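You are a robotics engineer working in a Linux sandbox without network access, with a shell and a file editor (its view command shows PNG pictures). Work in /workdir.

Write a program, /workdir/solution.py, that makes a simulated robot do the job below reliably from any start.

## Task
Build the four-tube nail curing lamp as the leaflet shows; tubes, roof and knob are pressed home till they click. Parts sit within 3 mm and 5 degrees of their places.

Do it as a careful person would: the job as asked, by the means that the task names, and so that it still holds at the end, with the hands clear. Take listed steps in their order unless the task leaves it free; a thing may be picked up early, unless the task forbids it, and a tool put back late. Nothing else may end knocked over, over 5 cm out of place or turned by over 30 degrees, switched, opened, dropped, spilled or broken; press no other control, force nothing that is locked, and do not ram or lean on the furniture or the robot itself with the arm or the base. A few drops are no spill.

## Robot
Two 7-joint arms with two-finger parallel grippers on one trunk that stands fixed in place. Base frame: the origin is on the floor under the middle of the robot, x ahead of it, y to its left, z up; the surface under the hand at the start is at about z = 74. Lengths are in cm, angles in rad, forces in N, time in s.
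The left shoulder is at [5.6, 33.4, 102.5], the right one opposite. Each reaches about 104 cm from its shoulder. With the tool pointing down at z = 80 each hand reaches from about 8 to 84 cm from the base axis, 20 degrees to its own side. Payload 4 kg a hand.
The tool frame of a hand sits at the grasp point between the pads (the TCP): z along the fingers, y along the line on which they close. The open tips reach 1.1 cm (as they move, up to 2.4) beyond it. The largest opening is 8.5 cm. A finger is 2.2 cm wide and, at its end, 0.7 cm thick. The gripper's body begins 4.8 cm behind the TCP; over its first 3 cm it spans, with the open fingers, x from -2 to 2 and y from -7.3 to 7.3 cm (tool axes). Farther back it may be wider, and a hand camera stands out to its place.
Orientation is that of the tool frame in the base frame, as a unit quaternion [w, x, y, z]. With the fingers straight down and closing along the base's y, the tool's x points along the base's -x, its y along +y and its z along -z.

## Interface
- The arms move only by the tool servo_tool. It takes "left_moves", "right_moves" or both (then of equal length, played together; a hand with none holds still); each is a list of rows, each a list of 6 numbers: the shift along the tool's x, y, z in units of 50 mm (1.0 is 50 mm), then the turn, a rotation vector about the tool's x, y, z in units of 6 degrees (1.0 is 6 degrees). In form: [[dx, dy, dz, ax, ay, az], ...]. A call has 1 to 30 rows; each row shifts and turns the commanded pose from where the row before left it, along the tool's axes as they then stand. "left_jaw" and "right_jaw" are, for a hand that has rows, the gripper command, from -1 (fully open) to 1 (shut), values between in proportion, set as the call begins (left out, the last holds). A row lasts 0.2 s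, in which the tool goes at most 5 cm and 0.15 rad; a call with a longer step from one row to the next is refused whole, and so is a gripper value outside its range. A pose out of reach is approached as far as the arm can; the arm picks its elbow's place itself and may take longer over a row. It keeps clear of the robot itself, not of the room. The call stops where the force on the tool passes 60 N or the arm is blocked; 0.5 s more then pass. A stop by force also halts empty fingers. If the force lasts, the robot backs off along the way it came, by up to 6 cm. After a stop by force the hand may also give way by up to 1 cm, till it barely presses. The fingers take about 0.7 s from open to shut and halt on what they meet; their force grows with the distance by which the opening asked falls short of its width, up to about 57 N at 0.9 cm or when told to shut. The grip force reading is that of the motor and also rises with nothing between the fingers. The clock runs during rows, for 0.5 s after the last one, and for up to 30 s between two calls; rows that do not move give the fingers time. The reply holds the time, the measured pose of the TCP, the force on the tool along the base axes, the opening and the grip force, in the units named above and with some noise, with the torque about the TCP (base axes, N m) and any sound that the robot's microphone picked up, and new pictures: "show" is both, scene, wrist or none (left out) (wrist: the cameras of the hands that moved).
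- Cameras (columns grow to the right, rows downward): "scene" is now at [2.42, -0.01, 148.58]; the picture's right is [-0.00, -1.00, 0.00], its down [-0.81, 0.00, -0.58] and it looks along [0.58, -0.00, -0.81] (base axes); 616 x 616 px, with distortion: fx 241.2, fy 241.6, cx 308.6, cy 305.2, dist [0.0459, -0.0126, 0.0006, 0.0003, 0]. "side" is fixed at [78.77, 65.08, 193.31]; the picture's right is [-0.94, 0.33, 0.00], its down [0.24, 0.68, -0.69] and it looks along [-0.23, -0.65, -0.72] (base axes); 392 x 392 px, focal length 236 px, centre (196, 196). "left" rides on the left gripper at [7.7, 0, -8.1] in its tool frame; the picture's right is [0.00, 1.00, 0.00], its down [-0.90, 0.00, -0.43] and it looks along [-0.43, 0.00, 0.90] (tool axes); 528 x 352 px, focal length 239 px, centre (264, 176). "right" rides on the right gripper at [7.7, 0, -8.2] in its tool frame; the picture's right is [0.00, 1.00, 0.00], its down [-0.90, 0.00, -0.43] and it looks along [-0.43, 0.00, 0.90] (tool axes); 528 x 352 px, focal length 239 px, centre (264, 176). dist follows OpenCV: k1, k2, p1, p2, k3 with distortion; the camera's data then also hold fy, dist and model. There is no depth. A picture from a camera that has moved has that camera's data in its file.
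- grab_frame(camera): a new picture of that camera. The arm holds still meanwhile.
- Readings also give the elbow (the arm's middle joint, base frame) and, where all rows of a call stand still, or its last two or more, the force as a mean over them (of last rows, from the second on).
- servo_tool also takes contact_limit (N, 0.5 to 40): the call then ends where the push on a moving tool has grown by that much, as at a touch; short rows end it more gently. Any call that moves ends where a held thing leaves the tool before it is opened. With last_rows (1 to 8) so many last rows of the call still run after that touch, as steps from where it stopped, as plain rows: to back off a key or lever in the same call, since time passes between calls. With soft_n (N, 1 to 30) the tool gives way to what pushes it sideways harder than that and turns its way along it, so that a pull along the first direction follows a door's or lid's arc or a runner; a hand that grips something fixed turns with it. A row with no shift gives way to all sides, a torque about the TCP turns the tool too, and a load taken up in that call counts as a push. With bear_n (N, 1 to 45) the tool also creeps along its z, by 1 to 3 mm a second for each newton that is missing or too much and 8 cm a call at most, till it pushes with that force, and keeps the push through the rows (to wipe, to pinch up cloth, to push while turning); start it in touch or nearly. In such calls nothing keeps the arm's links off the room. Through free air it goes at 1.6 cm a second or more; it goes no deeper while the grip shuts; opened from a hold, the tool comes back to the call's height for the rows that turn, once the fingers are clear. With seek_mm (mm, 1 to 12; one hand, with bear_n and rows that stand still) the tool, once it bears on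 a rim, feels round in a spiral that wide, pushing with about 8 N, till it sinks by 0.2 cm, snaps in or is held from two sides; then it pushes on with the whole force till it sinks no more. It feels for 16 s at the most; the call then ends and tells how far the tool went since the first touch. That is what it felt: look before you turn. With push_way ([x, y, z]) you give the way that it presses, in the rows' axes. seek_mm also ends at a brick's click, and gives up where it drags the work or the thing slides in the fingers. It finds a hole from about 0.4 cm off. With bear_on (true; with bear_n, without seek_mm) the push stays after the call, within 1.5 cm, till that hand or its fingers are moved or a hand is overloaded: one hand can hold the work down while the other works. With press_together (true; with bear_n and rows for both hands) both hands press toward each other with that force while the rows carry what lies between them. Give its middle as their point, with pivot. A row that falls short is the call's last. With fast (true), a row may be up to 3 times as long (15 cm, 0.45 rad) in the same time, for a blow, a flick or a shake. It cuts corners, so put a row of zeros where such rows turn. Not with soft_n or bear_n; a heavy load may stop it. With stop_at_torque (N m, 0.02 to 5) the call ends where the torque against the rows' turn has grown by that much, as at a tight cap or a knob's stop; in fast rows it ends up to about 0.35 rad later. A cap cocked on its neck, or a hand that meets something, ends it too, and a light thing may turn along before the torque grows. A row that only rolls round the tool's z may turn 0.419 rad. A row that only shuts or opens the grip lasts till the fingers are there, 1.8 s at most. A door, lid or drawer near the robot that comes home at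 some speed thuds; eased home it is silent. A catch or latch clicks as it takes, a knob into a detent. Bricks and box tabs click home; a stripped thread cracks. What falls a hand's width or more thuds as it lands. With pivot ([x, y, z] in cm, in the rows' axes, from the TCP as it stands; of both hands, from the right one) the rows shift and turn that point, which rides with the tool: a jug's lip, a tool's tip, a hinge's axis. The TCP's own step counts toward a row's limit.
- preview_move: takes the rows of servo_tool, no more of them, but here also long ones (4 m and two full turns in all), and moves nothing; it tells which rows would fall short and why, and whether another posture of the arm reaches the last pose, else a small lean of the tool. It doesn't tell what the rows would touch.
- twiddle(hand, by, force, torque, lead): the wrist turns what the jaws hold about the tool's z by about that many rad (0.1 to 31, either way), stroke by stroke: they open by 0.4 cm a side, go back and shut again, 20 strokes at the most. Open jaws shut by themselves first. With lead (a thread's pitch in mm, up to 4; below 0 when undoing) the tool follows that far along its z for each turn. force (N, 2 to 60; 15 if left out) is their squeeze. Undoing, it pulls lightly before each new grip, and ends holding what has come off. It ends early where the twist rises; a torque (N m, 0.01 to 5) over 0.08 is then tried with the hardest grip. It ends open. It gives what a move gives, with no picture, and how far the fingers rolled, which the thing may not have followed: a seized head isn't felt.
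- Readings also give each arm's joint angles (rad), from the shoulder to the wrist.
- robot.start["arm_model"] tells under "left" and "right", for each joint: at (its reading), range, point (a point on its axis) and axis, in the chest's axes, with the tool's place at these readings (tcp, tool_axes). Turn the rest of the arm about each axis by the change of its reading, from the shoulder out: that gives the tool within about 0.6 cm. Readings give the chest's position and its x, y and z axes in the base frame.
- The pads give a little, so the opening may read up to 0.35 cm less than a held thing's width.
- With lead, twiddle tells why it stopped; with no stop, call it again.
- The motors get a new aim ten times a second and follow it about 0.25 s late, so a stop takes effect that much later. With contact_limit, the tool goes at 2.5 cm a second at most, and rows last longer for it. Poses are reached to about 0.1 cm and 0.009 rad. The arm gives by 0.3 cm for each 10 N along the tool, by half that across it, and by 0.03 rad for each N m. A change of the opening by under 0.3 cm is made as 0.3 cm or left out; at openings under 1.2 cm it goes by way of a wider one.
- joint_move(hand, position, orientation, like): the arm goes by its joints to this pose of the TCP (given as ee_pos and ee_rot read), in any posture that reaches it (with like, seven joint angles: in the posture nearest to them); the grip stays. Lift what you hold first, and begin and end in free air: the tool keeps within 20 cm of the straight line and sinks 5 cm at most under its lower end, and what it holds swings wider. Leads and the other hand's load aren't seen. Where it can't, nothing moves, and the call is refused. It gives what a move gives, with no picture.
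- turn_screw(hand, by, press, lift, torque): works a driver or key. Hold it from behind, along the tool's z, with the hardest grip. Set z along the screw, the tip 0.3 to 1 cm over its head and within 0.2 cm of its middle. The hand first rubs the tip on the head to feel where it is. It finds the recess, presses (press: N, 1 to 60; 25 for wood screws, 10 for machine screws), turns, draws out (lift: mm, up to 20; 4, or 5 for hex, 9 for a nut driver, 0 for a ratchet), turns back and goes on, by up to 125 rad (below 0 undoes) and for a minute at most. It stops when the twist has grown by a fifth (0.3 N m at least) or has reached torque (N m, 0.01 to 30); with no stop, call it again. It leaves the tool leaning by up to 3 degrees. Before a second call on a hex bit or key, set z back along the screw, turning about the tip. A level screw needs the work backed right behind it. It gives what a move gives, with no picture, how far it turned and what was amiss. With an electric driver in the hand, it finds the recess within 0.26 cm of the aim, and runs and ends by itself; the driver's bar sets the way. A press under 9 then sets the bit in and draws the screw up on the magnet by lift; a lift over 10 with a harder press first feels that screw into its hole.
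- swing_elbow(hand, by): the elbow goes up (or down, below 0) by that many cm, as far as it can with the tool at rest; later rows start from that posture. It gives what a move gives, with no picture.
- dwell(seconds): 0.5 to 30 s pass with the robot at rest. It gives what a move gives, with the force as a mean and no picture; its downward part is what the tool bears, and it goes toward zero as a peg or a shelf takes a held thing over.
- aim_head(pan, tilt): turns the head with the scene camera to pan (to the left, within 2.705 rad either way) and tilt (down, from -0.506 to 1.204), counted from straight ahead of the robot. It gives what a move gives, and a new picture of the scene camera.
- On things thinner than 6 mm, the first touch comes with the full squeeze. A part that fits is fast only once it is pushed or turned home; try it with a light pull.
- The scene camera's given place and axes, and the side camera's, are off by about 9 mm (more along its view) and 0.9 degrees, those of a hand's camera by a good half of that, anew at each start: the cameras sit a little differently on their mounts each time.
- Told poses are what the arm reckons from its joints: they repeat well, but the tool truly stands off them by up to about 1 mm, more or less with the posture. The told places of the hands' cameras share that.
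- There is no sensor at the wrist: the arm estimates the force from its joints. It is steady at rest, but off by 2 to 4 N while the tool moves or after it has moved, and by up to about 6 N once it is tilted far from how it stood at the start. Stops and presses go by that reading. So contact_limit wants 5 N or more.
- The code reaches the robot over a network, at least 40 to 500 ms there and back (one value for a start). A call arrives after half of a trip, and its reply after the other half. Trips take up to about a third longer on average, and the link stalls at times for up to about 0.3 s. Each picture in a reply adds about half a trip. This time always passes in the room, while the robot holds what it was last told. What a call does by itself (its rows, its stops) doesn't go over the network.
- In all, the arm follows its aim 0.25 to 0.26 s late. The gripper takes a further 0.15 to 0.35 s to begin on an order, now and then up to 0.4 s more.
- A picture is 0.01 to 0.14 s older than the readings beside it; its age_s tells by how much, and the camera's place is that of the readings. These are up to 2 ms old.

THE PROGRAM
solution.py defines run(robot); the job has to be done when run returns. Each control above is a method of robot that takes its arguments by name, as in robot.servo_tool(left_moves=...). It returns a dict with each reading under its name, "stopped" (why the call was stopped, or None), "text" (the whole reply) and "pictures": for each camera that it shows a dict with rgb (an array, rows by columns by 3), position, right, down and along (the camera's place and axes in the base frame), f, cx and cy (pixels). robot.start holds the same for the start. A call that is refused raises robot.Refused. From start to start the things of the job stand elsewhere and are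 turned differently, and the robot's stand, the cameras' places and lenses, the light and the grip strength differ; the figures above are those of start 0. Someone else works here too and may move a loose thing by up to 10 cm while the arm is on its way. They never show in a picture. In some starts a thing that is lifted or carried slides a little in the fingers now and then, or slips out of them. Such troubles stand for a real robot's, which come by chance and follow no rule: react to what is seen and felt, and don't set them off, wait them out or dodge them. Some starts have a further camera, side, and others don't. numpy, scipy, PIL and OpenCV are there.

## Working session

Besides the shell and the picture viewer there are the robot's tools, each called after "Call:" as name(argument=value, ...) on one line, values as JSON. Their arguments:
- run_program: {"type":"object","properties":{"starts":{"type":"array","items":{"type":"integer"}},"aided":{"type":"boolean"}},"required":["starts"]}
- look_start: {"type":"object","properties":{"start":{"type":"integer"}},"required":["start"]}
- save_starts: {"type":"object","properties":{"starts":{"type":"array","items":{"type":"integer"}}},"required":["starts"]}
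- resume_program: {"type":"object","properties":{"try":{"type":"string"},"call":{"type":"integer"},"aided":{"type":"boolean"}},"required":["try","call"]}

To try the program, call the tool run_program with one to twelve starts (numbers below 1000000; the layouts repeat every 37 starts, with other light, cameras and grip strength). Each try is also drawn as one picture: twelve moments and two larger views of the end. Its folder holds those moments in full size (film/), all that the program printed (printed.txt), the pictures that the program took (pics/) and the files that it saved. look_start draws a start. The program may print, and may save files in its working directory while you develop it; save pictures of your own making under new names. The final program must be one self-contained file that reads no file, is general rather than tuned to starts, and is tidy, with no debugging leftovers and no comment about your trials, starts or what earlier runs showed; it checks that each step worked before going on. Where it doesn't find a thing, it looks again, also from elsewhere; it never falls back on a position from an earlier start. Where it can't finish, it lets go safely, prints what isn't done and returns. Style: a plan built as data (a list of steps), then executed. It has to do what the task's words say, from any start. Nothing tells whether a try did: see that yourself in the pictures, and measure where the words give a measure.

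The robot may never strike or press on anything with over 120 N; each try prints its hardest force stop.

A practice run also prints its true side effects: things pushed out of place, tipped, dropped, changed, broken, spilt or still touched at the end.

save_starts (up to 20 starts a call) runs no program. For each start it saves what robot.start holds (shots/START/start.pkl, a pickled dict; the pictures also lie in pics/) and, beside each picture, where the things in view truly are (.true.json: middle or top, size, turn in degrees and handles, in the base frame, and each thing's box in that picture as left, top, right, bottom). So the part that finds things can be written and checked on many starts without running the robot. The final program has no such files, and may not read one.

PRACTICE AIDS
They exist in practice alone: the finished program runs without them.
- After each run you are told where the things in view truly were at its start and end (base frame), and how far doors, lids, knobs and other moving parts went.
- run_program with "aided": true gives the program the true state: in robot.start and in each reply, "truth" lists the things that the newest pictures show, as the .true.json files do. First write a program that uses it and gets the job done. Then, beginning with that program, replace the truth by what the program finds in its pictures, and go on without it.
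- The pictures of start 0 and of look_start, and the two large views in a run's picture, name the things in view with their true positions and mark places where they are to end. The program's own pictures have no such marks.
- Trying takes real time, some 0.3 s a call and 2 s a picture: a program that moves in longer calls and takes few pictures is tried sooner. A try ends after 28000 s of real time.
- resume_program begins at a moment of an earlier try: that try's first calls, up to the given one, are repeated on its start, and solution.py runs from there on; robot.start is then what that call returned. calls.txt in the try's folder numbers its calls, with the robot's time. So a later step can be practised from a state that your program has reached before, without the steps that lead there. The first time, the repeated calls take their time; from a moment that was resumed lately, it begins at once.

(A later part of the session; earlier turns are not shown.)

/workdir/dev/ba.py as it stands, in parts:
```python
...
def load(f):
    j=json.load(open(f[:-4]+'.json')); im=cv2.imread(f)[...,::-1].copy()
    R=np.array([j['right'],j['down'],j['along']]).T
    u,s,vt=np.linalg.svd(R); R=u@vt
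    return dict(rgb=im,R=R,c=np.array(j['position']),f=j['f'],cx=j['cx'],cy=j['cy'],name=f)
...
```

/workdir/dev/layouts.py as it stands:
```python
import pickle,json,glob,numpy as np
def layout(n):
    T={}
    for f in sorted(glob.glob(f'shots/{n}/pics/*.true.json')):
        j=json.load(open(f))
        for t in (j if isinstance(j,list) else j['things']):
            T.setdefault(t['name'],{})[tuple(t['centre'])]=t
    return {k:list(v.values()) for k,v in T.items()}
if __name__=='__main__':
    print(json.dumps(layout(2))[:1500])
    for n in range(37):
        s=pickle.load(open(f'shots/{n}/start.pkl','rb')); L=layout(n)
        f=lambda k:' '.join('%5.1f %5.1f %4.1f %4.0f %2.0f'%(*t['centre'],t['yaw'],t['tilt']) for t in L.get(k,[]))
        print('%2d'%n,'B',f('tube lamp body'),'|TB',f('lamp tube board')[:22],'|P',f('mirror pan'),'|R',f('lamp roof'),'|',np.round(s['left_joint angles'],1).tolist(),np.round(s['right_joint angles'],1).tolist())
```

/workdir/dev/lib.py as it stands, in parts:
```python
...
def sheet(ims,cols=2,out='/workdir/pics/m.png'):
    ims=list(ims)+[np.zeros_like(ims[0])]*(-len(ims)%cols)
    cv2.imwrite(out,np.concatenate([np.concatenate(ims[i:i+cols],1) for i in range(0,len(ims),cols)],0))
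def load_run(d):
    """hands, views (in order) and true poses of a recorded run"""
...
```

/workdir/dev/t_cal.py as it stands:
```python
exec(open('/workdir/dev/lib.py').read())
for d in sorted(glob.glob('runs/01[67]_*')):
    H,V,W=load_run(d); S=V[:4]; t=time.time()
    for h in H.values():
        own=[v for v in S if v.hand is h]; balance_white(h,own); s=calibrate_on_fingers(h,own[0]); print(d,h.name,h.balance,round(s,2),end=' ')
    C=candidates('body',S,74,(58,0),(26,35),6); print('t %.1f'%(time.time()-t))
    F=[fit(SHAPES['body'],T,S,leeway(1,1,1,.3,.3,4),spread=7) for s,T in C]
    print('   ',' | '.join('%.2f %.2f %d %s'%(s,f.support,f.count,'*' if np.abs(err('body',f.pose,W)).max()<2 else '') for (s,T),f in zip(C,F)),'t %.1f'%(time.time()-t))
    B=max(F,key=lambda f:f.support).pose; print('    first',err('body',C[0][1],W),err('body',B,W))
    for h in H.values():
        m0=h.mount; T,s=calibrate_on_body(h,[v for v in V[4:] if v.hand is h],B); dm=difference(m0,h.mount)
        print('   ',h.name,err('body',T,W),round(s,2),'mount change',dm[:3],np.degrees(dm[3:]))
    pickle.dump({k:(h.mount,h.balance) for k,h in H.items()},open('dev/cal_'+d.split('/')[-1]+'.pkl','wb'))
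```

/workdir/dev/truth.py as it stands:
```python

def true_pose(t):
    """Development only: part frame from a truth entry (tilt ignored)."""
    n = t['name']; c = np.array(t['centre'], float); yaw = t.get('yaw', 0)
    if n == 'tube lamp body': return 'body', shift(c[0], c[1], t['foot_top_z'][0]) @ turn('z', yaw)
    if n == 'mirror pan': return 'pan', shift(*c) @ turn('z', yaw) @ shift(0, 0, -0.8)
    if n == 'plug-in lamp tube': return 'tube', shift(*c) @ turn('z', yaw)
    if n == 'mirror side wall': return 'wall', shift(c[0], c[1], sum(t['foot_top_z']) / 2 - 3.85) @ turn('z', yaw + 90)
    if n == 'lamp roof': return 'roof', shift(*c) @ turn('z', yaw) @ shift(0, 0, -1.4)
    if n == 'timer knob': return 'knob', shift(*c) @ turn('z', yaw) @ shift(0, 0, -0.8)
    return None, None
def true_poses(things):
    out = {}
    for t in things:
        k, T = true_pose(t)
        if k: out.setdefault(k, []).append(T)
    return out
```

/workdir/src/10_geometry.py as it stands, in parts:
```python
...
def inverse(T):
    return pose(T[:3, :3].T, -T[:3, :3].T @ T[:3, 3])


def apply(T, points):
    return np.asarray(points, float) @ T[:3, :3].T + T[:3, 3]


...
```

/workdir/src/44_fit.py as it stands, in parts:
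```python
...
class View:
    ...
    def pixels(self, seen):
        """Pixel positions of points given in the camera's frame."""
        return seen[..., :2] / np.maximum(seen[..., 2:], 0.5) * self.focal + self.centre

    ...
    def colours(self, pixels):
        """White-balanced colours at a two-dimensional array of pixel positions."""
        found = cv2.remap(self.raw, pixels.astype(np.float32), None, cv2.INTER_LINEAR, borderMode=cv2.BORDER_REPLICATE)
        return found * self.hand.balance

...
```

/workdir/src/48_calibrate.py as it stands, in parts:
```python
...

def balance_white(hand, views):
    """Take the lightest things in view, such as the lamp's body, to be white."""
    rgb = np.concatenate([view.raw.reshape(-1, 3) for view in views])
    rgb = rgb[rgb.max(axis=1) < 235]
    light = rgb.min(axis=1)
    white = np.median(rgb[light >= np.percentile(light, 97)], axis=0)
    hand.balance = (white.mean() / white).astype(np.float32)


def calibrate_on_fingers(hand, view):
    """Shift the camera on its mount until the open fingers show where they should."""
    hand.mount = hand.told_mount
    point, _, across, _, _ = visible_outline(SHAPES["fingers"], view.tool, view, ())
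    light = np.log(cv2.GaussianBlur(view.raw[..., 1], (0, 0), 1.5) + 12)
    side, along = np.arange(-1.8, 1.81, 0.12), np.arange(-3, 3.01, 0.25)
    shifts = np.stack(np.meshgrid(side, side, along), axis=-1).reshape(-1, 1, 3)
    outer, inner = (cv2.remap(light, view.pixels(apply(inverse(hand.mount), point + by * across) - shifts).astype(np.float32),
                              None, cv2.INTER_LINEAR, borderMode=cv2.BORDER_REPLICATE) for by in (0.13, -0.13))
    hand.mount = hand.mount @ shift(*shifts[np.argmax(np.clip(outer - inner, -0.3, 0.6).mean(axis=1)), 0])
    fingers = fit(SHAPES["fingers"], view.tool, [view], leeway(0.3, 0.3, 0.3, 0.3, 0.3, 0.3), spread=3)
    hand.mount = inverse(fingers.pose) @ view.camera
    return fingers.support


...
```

View /workdir/pics/m.png

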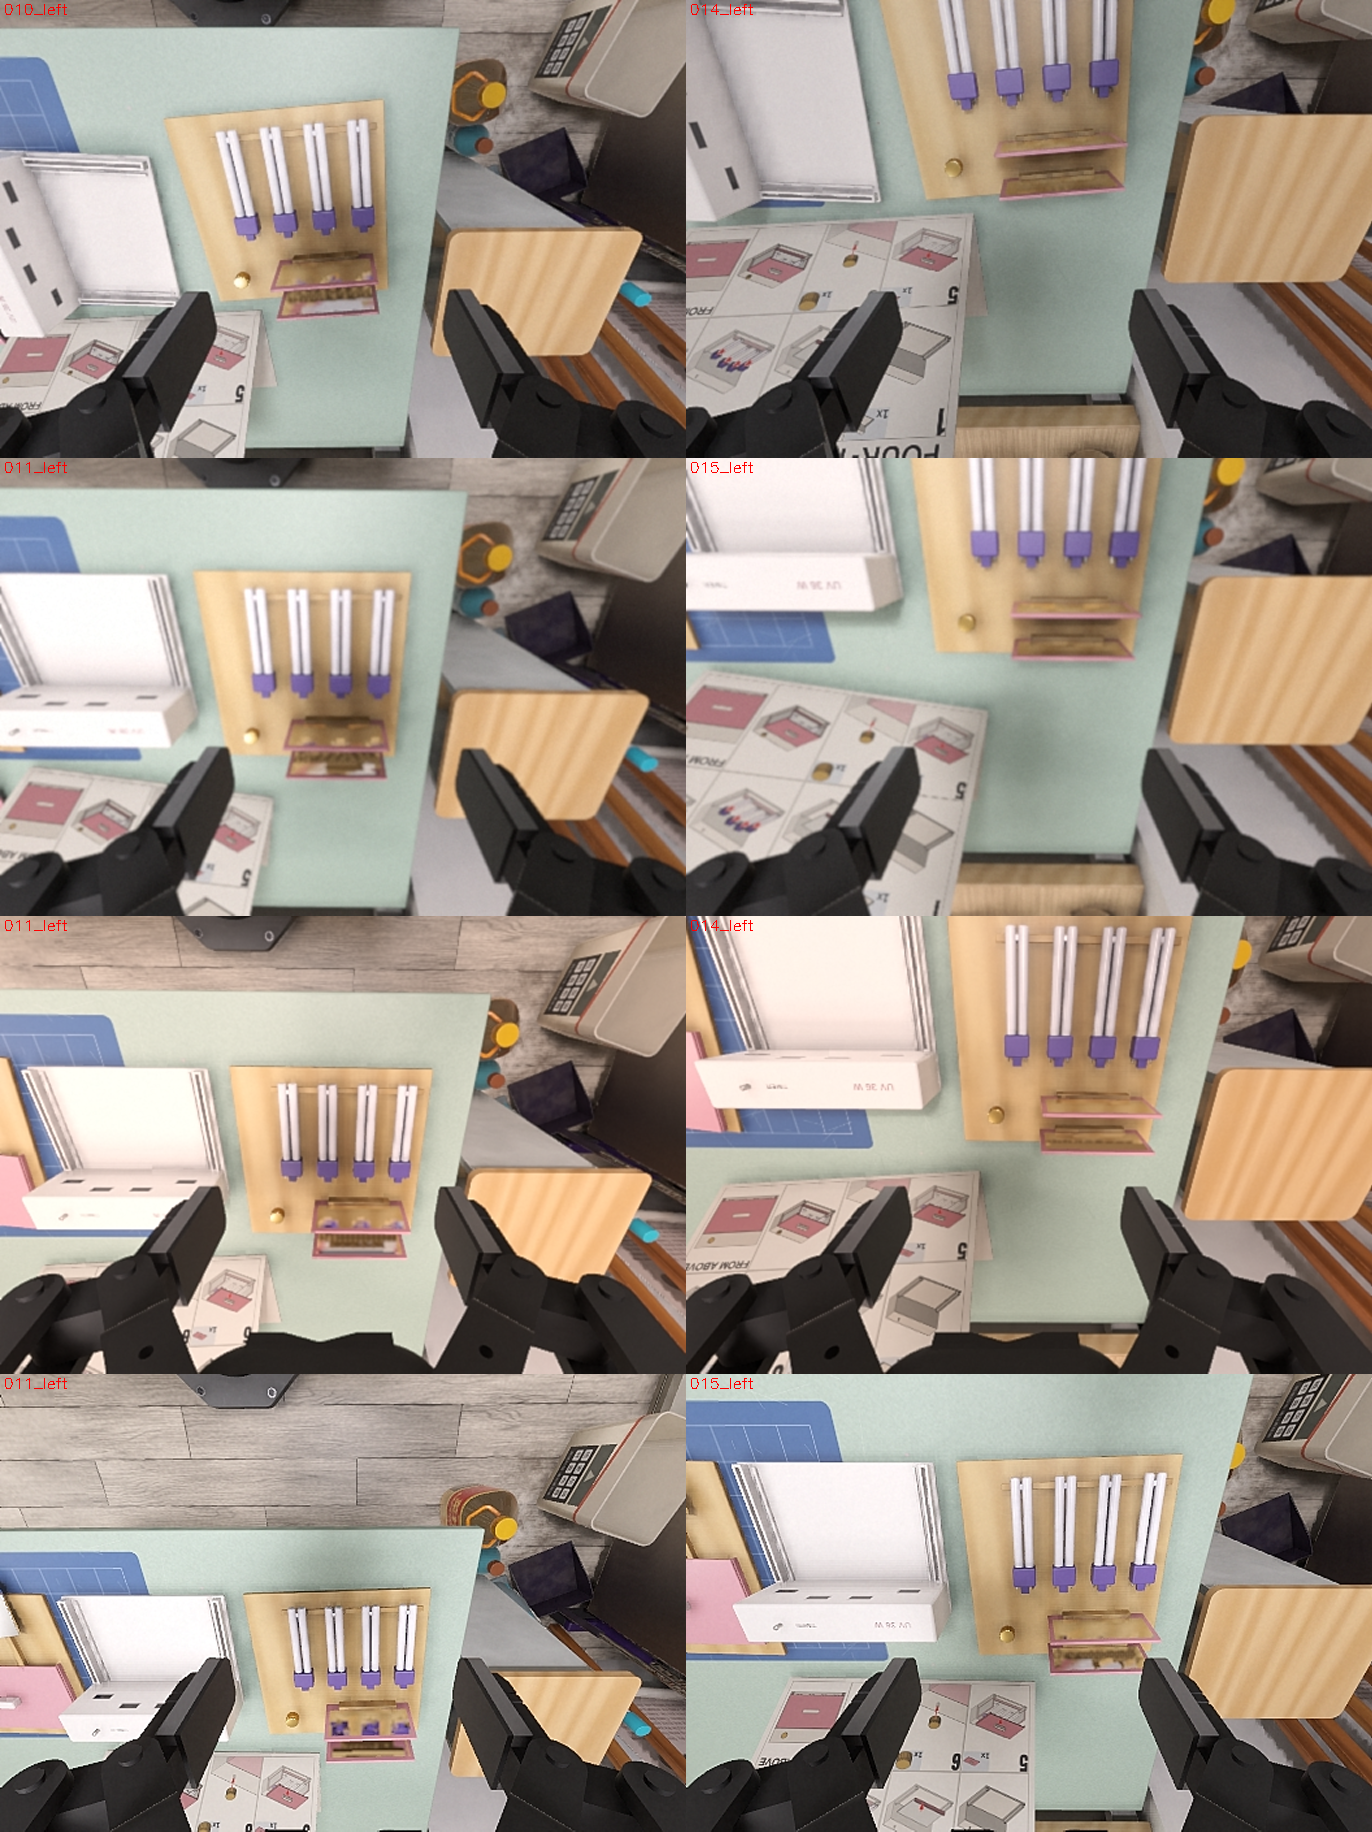

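```bash
cd /workdir && cat > dev/t_wb.py <<'EOF'
exec(open('/workdir/dev/lib.py').read())
for d in sorted(glob.glob('runs/01[67]_*')):
    H,V,W=load_run(d)
    cal=pickle.load(open('dev/cal_'+d.split('/')[-1]+'.pkl','rb'))
    for k,h in H.items():
        h.mount,b=cal[k]; h.balance=np.ones(3,np.float32)
        own=[v for v in V if v.hand is h]
        P=np.array([(x,s*4.27,z) for x in np.linspace(-.8,.8,9) for z in np.linspace(-2.3,.5,15) for s in(1,-1)])
        Q=np.array([(1.1,s*y,z) for y in np.linspace(4.45,4.8,4) for z in np.linspace(-2.3,.3,25) for s in(1,-1)])
        f=lambda P,v,T:v.colours(v.pixels(apply(inverse(v.camera)@T,P))[None])[0]
        a=np.concatenate([f(P,v,v.tool) for v in own[:2]]).mean(0); q=np.concatenate([f(Q,v,v.tool) for v in own[:2]]).mean(0)
        B=np.array([(x,y,1.1) for x in np.linspace(-8,8,9) for y in np.linspace(-9,-2,9)])
        w=np.median(np.concatenate([f(B,v,W['body'][0]) for v in own[2:]]),0)
        L=lambda c:'(%5.2f %5.2f g%3.0f)'%(np.log(c[0]/c[1]),np.log(c[2]/c[1]),c[1])
        # pink of the walls and roof, purple, wood, table
        s=''
        for kind,pts in (('wall',[(0,y,7.66) for y in np.linspace(-6,6,30)]),('roof',[(x,4,1.2) for x in np.linspace(-9,9,30)]),('tube',[(x,5,.9) for x in np.linspace(-1,1,9)]),('knob',[(x,y,1.2) for x in (-.6,0,.6) for y in (-.6,0,.6)]),('knob',[(x,y,0) for x in (-2.5,2.5) for y in (-2,0)])):
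            if (kind=='roof')==(k=='right') and kind in W: s+=' '+kind+L(np.median(np.concatenate([f(np.array(pts),v,T) for v in own[:2] for T in W[kind]]),0)/q*q[1])
        print(d[9:],k[0],'old',L(100/b),'pad',L(a),'side',L(q),'body',L(w),s)
EOF
python dev/t_wb.py
```

```text
start111 l old (-0.05  0.01 g101) pad (-0.05 -0.01 g 52) side (-0.06  0.05 g104) body (-0.05  0.04 g203)  wall( 0.21  0.02 g179) tube( 0.14  0.49 g101) knob( 0.16 -0.52 g166) knob( 0.14 -0.30 g180)
start111 r old ( 0.01  0.01 g 99) pad ( 0.04 -0.03 g 50) side ( 0.03  0.02 g104) body ( 0.02  0.01 g222)  roof( 0.22  0.05 g177)
start114 l old ( 0.00 -0.03 g101) pad ( 0.09 -0.07 g 53) side ( 0.05 -0.01 g 98) body ( 0.03 -0.00 g243)  wall( 0.08  0.01 g177) tube( 0.16  0.52 g109) knob( 0.14 -0.54 g157) knob( 0.12 -0.30 g172)
start114 r old ( 0.03 -0.04 g100) pad ( 0.06 -0.07 g 51) side ( 0.04 -0.02 g 99) body ( 0.03 -0.01 g246)  roof( 0.22  0.07 g186)
start118 l old ( 0.03 -0.01 g100) pad ( 0.04 -0.05 g 50) side ( 0.02  0.02 g108) body ( 0.03  0.01 g189)  wall( 0.14  0.02 g182) tube( 0.13  0.40 g128) knob( 0.12 -0.29 g199) knob( 0.11 -0.26 g197)
start118 r old ( 0.02  0.01 g 99) pad ( 0.05 -0.03 g 43) side ( 0.02  0.03 g 90) body ( 0.02  0.01 g223)  roof( 0.25  0.06 g155)
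start125 l old (-0.00  0.00 g100) pad ( 0.02 -0.05 g 56) side (-0.01  0.02 g104) body ( 0.00  0.01 g232)  wall( 0.22  0.00 g168) tube( 0.13  0.43 g117) knob( 0.16 -0.48 g114) knob( 0.11 -0.27 g192)
start125 r old ( 0.01  0.01 g 99) pad ( 0.04 -0.03 g 49) side ( 0.02  0.02 g 96) body ( 0.02  0.01 g221)  roof( 0.22  0.06 g169)
start133 l old ( 0.04 -0.03 g100) pad ( 0.09 -0.14 g 44) side ( 0.05 -0.05 g 94) body ( 0.04 -0.03 g221)  wall( 0.17  0.03 g163) tube( 0.12  0.40 g116) knob( 0.07 -0.29 g202) knob( 0.11 -0.26 g182)
start133 r old ( 0.04 -0.06 g101) pad ( 0.07 -0.10 g 49) side ( 0.05 -0.04 g101) body ( 0.04 -0.03 g236)  roof( 0.22  0.08 g183)
start134 l old ( 0.00  0.00 g100) pad ( 0.05 -0.07 g 50) side ( 0.00  0.01 g 93) body (-0.00  0.01 g224)  wall( 0.19  0.02 g150) tube( 0.16  0.54 g101) knob( 0.13 -0.45 g175) knob( 0.12 -0.29 g180)
start134 r old ( 0.00 -0.01 g100) pad ( 0.05 -0.03 g 49) side ( 0.02  0.00 g 90) body ( 0.01  0.01 g249)  roof( 0.23  0.07 g171)
start141 l old ( 0.01  0.00 g100) pad ( 0.02 -0.03 g 51) side (-0.00  0.04 g109) body ( 0.00  0.00 g253)  wall( 0.14  0.00 g188) tube( 0.12  0.40 g133) knob( 0.11 -0.41 g198) knob( 0.12 -0.27 g201)
start141 r old ( 0.01 -0.02 g100) pad ( 0.03 -0.07 g 46) side ( 0.02 -0.01 g 95) body ( 0.01 -0.01 g232)  roof( 0.26  0.07 g154)
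start145 l old ( 0.01 -0.07 g102) pad ( 0.13 -0.11 g 53) side ( 0.09 -0.04 g 98) body ( 0.08 -0.04 g234)  wall( 0.19  0.03 g177) tube( 0.16  0.51 g 95) knob( 0.17 -0.50 g158) knob( 0.14 -0.29 g177)
start145 r old (-0.02  0.03 g100) pad (-0.02  0.01 g 47) side (-0.02  0.05 g 94) body (-0.03  0.03 g233)  roof( 0.22  0.05 g170)
start147 l old ( 0.03 -0.00 g 99) pad ( 0.06 -0.05 g 46) side ( 0.03  0.02 g 95) body ( 0.04 -0.00 g214)  wall( 0.23  0.03 g145) tube( 0.13  0.41 g105) knob( 0.13 -0.42 g162) knob( 0.12 -0.27 g176)
start147 r old (-0.02  0.02 g100) pad (-0.02  0.02 g 49) side (-0.04  0.06 g103) body (-0.03  0.04 g229)  roof( 0.22  0.03 g179)
start21 l old ( 0.00  0.00 g100) pad ( 0.02 -0.06 g 46) side ( 0.01  0.01 g 87) body ( 0.01  0.01 g223)  wall( 0.23  0.04 g154) tube( 0.15  0.49 g 88) knob( 0.17 -0.52 g144) knob( 0.14 -0.31 g161)
start21 r old ( 0.15 -0.09 g 98) pad ( 0.19 -0.15 g 44) side ( 0.16 -0.08 g 86) body ( 0.15 -0.08 g218)  roof( 0.21  0.06 g158)
start31 l old ( 0.01  0.01 g 99) pad ( 0.04 -0.06 g 52) side ( 0.01  0.01 g103) body ( 0.02  0.00 g211)  wall( 0.22  0.02 g172) tube( 0.13  0.43 g113) knob( 0.07 -0.22 g200) knob( 0.12 -0.27 g190)
start31 r old (-0.09  0.06 g101) pad (-0.10  0.02 g 41) side (-0.10  0.06 g 85) body (-0.09  0.06 g209)  roof( 0.20  0.05 g159)
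start9 l old (-0.01 -0.03 g101) pad ( 0.06 -0.07 g 49) side ( 0.03 -0.00 g 99) body ( 0.03 -0.01 g248)  wall( 0.20  0.03 g152) tube( 0.14  0.44 g106) knob( 0.14 -0.40 g186) knob( 0.13 -0.28 g190)
start9 r old ( 0.00  0.01 g100) pad ( 0.03 -0.02 g 47) side (-0.02  0.02 g 98) body (-0.00  0.01 g237)  roof( 0.24  0.06 g168)
```

```bash
cd /workdir && python - <<'EOF'
import re
p='src/48_calibrate.py'; s=open(p).read()
a=s.index('def balance_white'); b=s.index('def calibrate_on_fingers')
s=s[:a]+'''def balance_white(hand, view):
    """Take the flanks of the open fingers to be grey."""
    flanks = np.array(list(itertools.product([1.1], (-4.75, -4.6, -4.45, 4.45, 4.6, 4.75), np.arange(-2.3, 0.3, 0.1))))
    grey = view.colours(view.pixels(apply(inverse(hand.mount), flanks))[None])[0].mean(axis=0)
    hand.balance = hand.balance * grey.mean() / grey


'''+s[b:]
open(p,'w').write(s)
p='dev/t_cal.py'; s=open(p).read()
s=s.replace("balance_white(h,own); s=calibrate_on_fingers(h,own[0]);","s=calibrate_on_fingers(h,own[0]); balance_white(h,own[0]);")
open(p,'w').write(s)
EOF
python dev/t_cal.py | grep -v first
cat > dev/t_map.py <<'EOF'
exec(open('/workdir/dev/lib.py').read())
ims=[]
for d in sys.argv[2:]:
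    H,V,W=load_run(glob.glob('runs/01[67]_start'+d)[0]); cal=pickle.load(open(glob.glob('dev/cal_*start%s.pkl'%d)[0],'rb'))
    for k,h in H.items(): h.mount,h.balance=cal[k]
    for v in V[2:4]:
        c=v.classes; im=np.dstack([c[...,VIOLET],c[...,BRASS],c[...,ROSE]])*255
        ims.append(cv2.resize(im.astype(np.uint8),None,fx=1.3,fy=1.3))
sheet(ims)
EOF
python dev/t_map.py x 147 9 145
```

```text
runs/016_start111 left [1.06  0.998 0.948] 0.88 runs/016_start111 right [0.987 1.015 0.998] 0.98 t 1.0
    0.71 0.83 1131 * | 0.64 0.52 1102  | 0.58 0.48 1059  | 0.55 0.28 1044  | 0.47 0.28 722  | 0.46 0.25 991  t 1.5
    left [-0.005 -0.026 -0.049 -0.009  0.003  0.174] 0.93 mount change [-0.045  0.045 -0.061] [0.135 0.293 0.108]
    right [-0.073 -0.044  0.026 -0.023  0.011  0.01 ] 0.91 mount change [-0.077 -0.032  0.024] [-0.151  0.313 -0.111]
runs/016_start114 left [0.969 1.015 1.018] 0.96 runs/016_start114 right [0.963 1.008 1.031] 0.95 t 0.9
    0.84 0.63 1481 * | 0.46 0.35 1045  | 0.45 0.21 1154  | 0.44 0.32 797  | 0.44 0.24 1286  | 0.44 0.21 1184  t 1.4
    left [-0.097 -0.089 -0.032 -0.017  0.009 -0.044] 0.82 mount change [ 0.036  0.006 -0.004] [ 0.067 -0.161  0.031]
    right [-0.108  0.007  0.     0.018 -0.008  0.068] 0.88 mount change [ 0.06   0.084 -0.03 ] [ 0.608 -0.251  0.135]
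runs/017_start118 left [1.    1.011 0.989] 0.96 runs/017_start118 right [0.998 1.015 0.987] 0.98 t 1.0
    0.84 0.87 1120 * | 0.69 0.45 1096 * | 0.69 0.56 1157  | 0.51 0.42 623  | 0.50 0.32 613  | 0.47 0.21 1261  t 1.4
    left [-0.034  0.006 -0.073 -0.008  0.009  0.082] 0.93 mount change [-0.048 -0.006  0.004] [ 0.007  0.145 -0.147]
    right [-0.02  -0.008 -0.049 -0.021  0.008  0.019] 0.92 mount change [ 0.038 -0.02   0.012] [-0.132 -0.186  0.029]
runs/017_start125 left [1.012 1.003 0.985] 0.98 runs/017_start125 right [0.992 1.014 0.994] 0.92 t 0.9
    0.73 0.60 1058 * | 0.62 0.43 1026  | 0.56 0.48 1092 * | 0.50 0.32 960  | 0.49 0.32 779  | 0.48 0.26 857  t 1.3
    left [ 0.843 -0.029 -0.094 -0.001  0.004  0.477] 0.59 mount change [-0.022  0.092 -0.038] [ 0.475  0.108 -0.002]
    right [ 0.019 -0.02  -0.095  0.005  0.004  0.483] 0.86 mount change [ 0.127 -0.069  0.082] [-0.122 -0.343  0.504]
runs/017_start133 left [0.952 1.001 1.053] 0.96 runs/017_start133 right [0.948 1.005 1.053] 0.96 t 0.9
    0.85 0.80 1227 * | 0.69 0.43 1258  | 0.50 0.22 1030  | 0.49 0.21 1062  | 0.45 0.19 1087  | 0.45 0.21 1297  t 1.3
    left [ 0.008  0.001 -0.061 -0.008 -0.011  0.005] 0.94 mount change [-0.095  0.081 -0.039] [ 0.518  0.313 -0.293]
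    right [-0.07  -0.016 -0.066 -0.001 -0.002 -0.018] 0.92 mount change [ 0.016  0.061 -0.036] [ 0.353 -0.118 -0.035]
runs/017_start134 left [1.    1.004 0.995] 0.99 runs/017_start134 right [0.991 1.007 1.001] 0.85 t 1.0
    0.85 0.71 1459 * | 0.46 0.26 1315  | 0.43 0.40 916  | 0.43 0.29 997  | 0.41 0.17 1215  | 0.41 0.26 1309  t 1.5
    left [-0.021 -0.034 -0.059 -0.01  -0.018 -0.138] 0.81 mount change [-0.041  0.089 -0.038] [ 0.497  0.143 -0.103]
    right [-0.029 -0.061 -0.105 -0.008 -0.012  0.051] 0.89 mount change [ 0.051 -0.022 -0.017] [-0.12  -0.26   0.014]
runs/017_start141 left [1.019 1.009 0.973] 0.97 runs/017_start141 right [0.986 1.002 1.013] 0.95 t 0.9
    0.87 0.74 1154 * | 0.50 0.19 1046  | 0.50 0.34 611  | 0.49 0.24 976  | 0.49 0.31 558  | 0.48 0.25 947  t 1.2
    left [ 0.084 -0.089 -0.005 -0.007 -0.012 -0.102] 0.93 mount change [ 0.009  0.093 -0.052] [0.546 0.005 0.112]
    right [-0.042  0.008 -0.037  0.001 -0.011 -0.084] 0.92 mount change [-0.106  0.039 -0.028] [ 0.237  0.362 -0.308]
runs/017_start145 left [0.929 1.021 1.059] 0.92 runs/017_start145 right [1.03  1.012 0.961] 0.99 t 1.0
    0.78 0.80 1441 * | 0.66 0.42 1501  | 0.54 0.31 1126  | 0.45 0.28 697  | 0.44 0.27 727  | 0.43 0.25 693  t 1.4
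    left [-0.024  0.016 -0.085 -0.002 -0.006  0.021] 0.93 mount change [-0.112  0.013 -0.011] [ 0.097  0.436 -0.202]
    right [ 0.007  0.005 -0.044  0.005 -0.009  0.164] 0.92 mount change [-0.112 -0.029  0.025] [-0.16   0.435 -0.235]
runs/017_start147 left [0.984 1.016 1.001] 0.98 runs/017_start147 right [1.043 1.009 0.952] 0.98 t 0.9
    0.76 0.78 1108 * | 0.65 0.43 1322  | 0.42 0.19 762  | 0.41 0.31 856  | 0.41 0.39 825  | 0.40 0.22 713  t 1.3
    left [0.027 0.098 0.019 0.02  0.003 0.527] 0.89 mount change [-0.037  0.007 -0.01 ] [ 0.062  0.165 -0.02 ]
    right [ 0.098 -0.046  0.002  0.002 -0.001  0.358] 0.91 mount change [-0.083 -0.014 -0.001] [-0.072  0.293 -0.242]
runs/017_start21 left [0.998 1.003 0.998] 0.87 runs/017_start21 right [0.878 1.031 1.122] 0.92 t 1.0
    0.82 0.71 1587 * | 0.70 0.37 1587  | 0.68 0.40 1516 * | 0.46 0.29 733  | 0.45 0.23 1304  | 0.45 0.38 1200  t 1.5
    left [-0.022  0.038 -0.054 -0.003 -0.01   0.025] 0.93 mount change [-0.054 -0.061  0.021] [-0.359  0.309  0.029]
    right [ 0.021  0.047 -0.058  0.001 -0.015 -0.007] 0.9 mount change [-0.036  0.056 -0.024] [ 0.339  0.123 -0.07 ]
runs/017_start31 left [0.999 1.007 0.994] 0.98 runs/017_start31 right [1.091 0.991 0.931] 0.97 t 0.9
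    0.83 0.89 1054 * | 0.70 0.51 1047 * | 0.60 0.25 940  | 0.49 0.41 498  | 0.47 0.22 811  | 0.46 0.35 949  t 1.2
    left [-0.027 -0.013 -0.038 -0.009  0.005  0.084] 0.9 mount change [-0.041  0.007 -0.004] [ 0.052  0.197 -0.046]
    right [-0.027  0.032 -0.021 -0.009  0.009  0.102] 0.87 mount change [ 0.088  0.034 -0.017] [ 0.209 -0.384  0.142]
runs/017_start9 left [0.981 1.01  1.01 ] 0.95 runs/017_start9 right [1.013 1.003 0.984] 0.96 t 1.0
    0.85 0.68 1360 * | 0.73 0.41 1285  | 0.69 0.43 1447  | 0.50 0.40 1317  | 0.49 0.20 764  | 0.49 0.24 1136  t 1.4
    left [ 0.014  0.014 -0.059 -0.003 -0.016 -0.043] 0.89 mount change [ 0.024  0.051 -0.03 ] [ 0.319 -0.135 -0.042]
    right [-0.039 -0.008  0.004 -0.001 -0.002 -0.244] 0.92 mount change [ 0.012  0.055 -0.017] [ 0.329 -0.058 -0.057]
```

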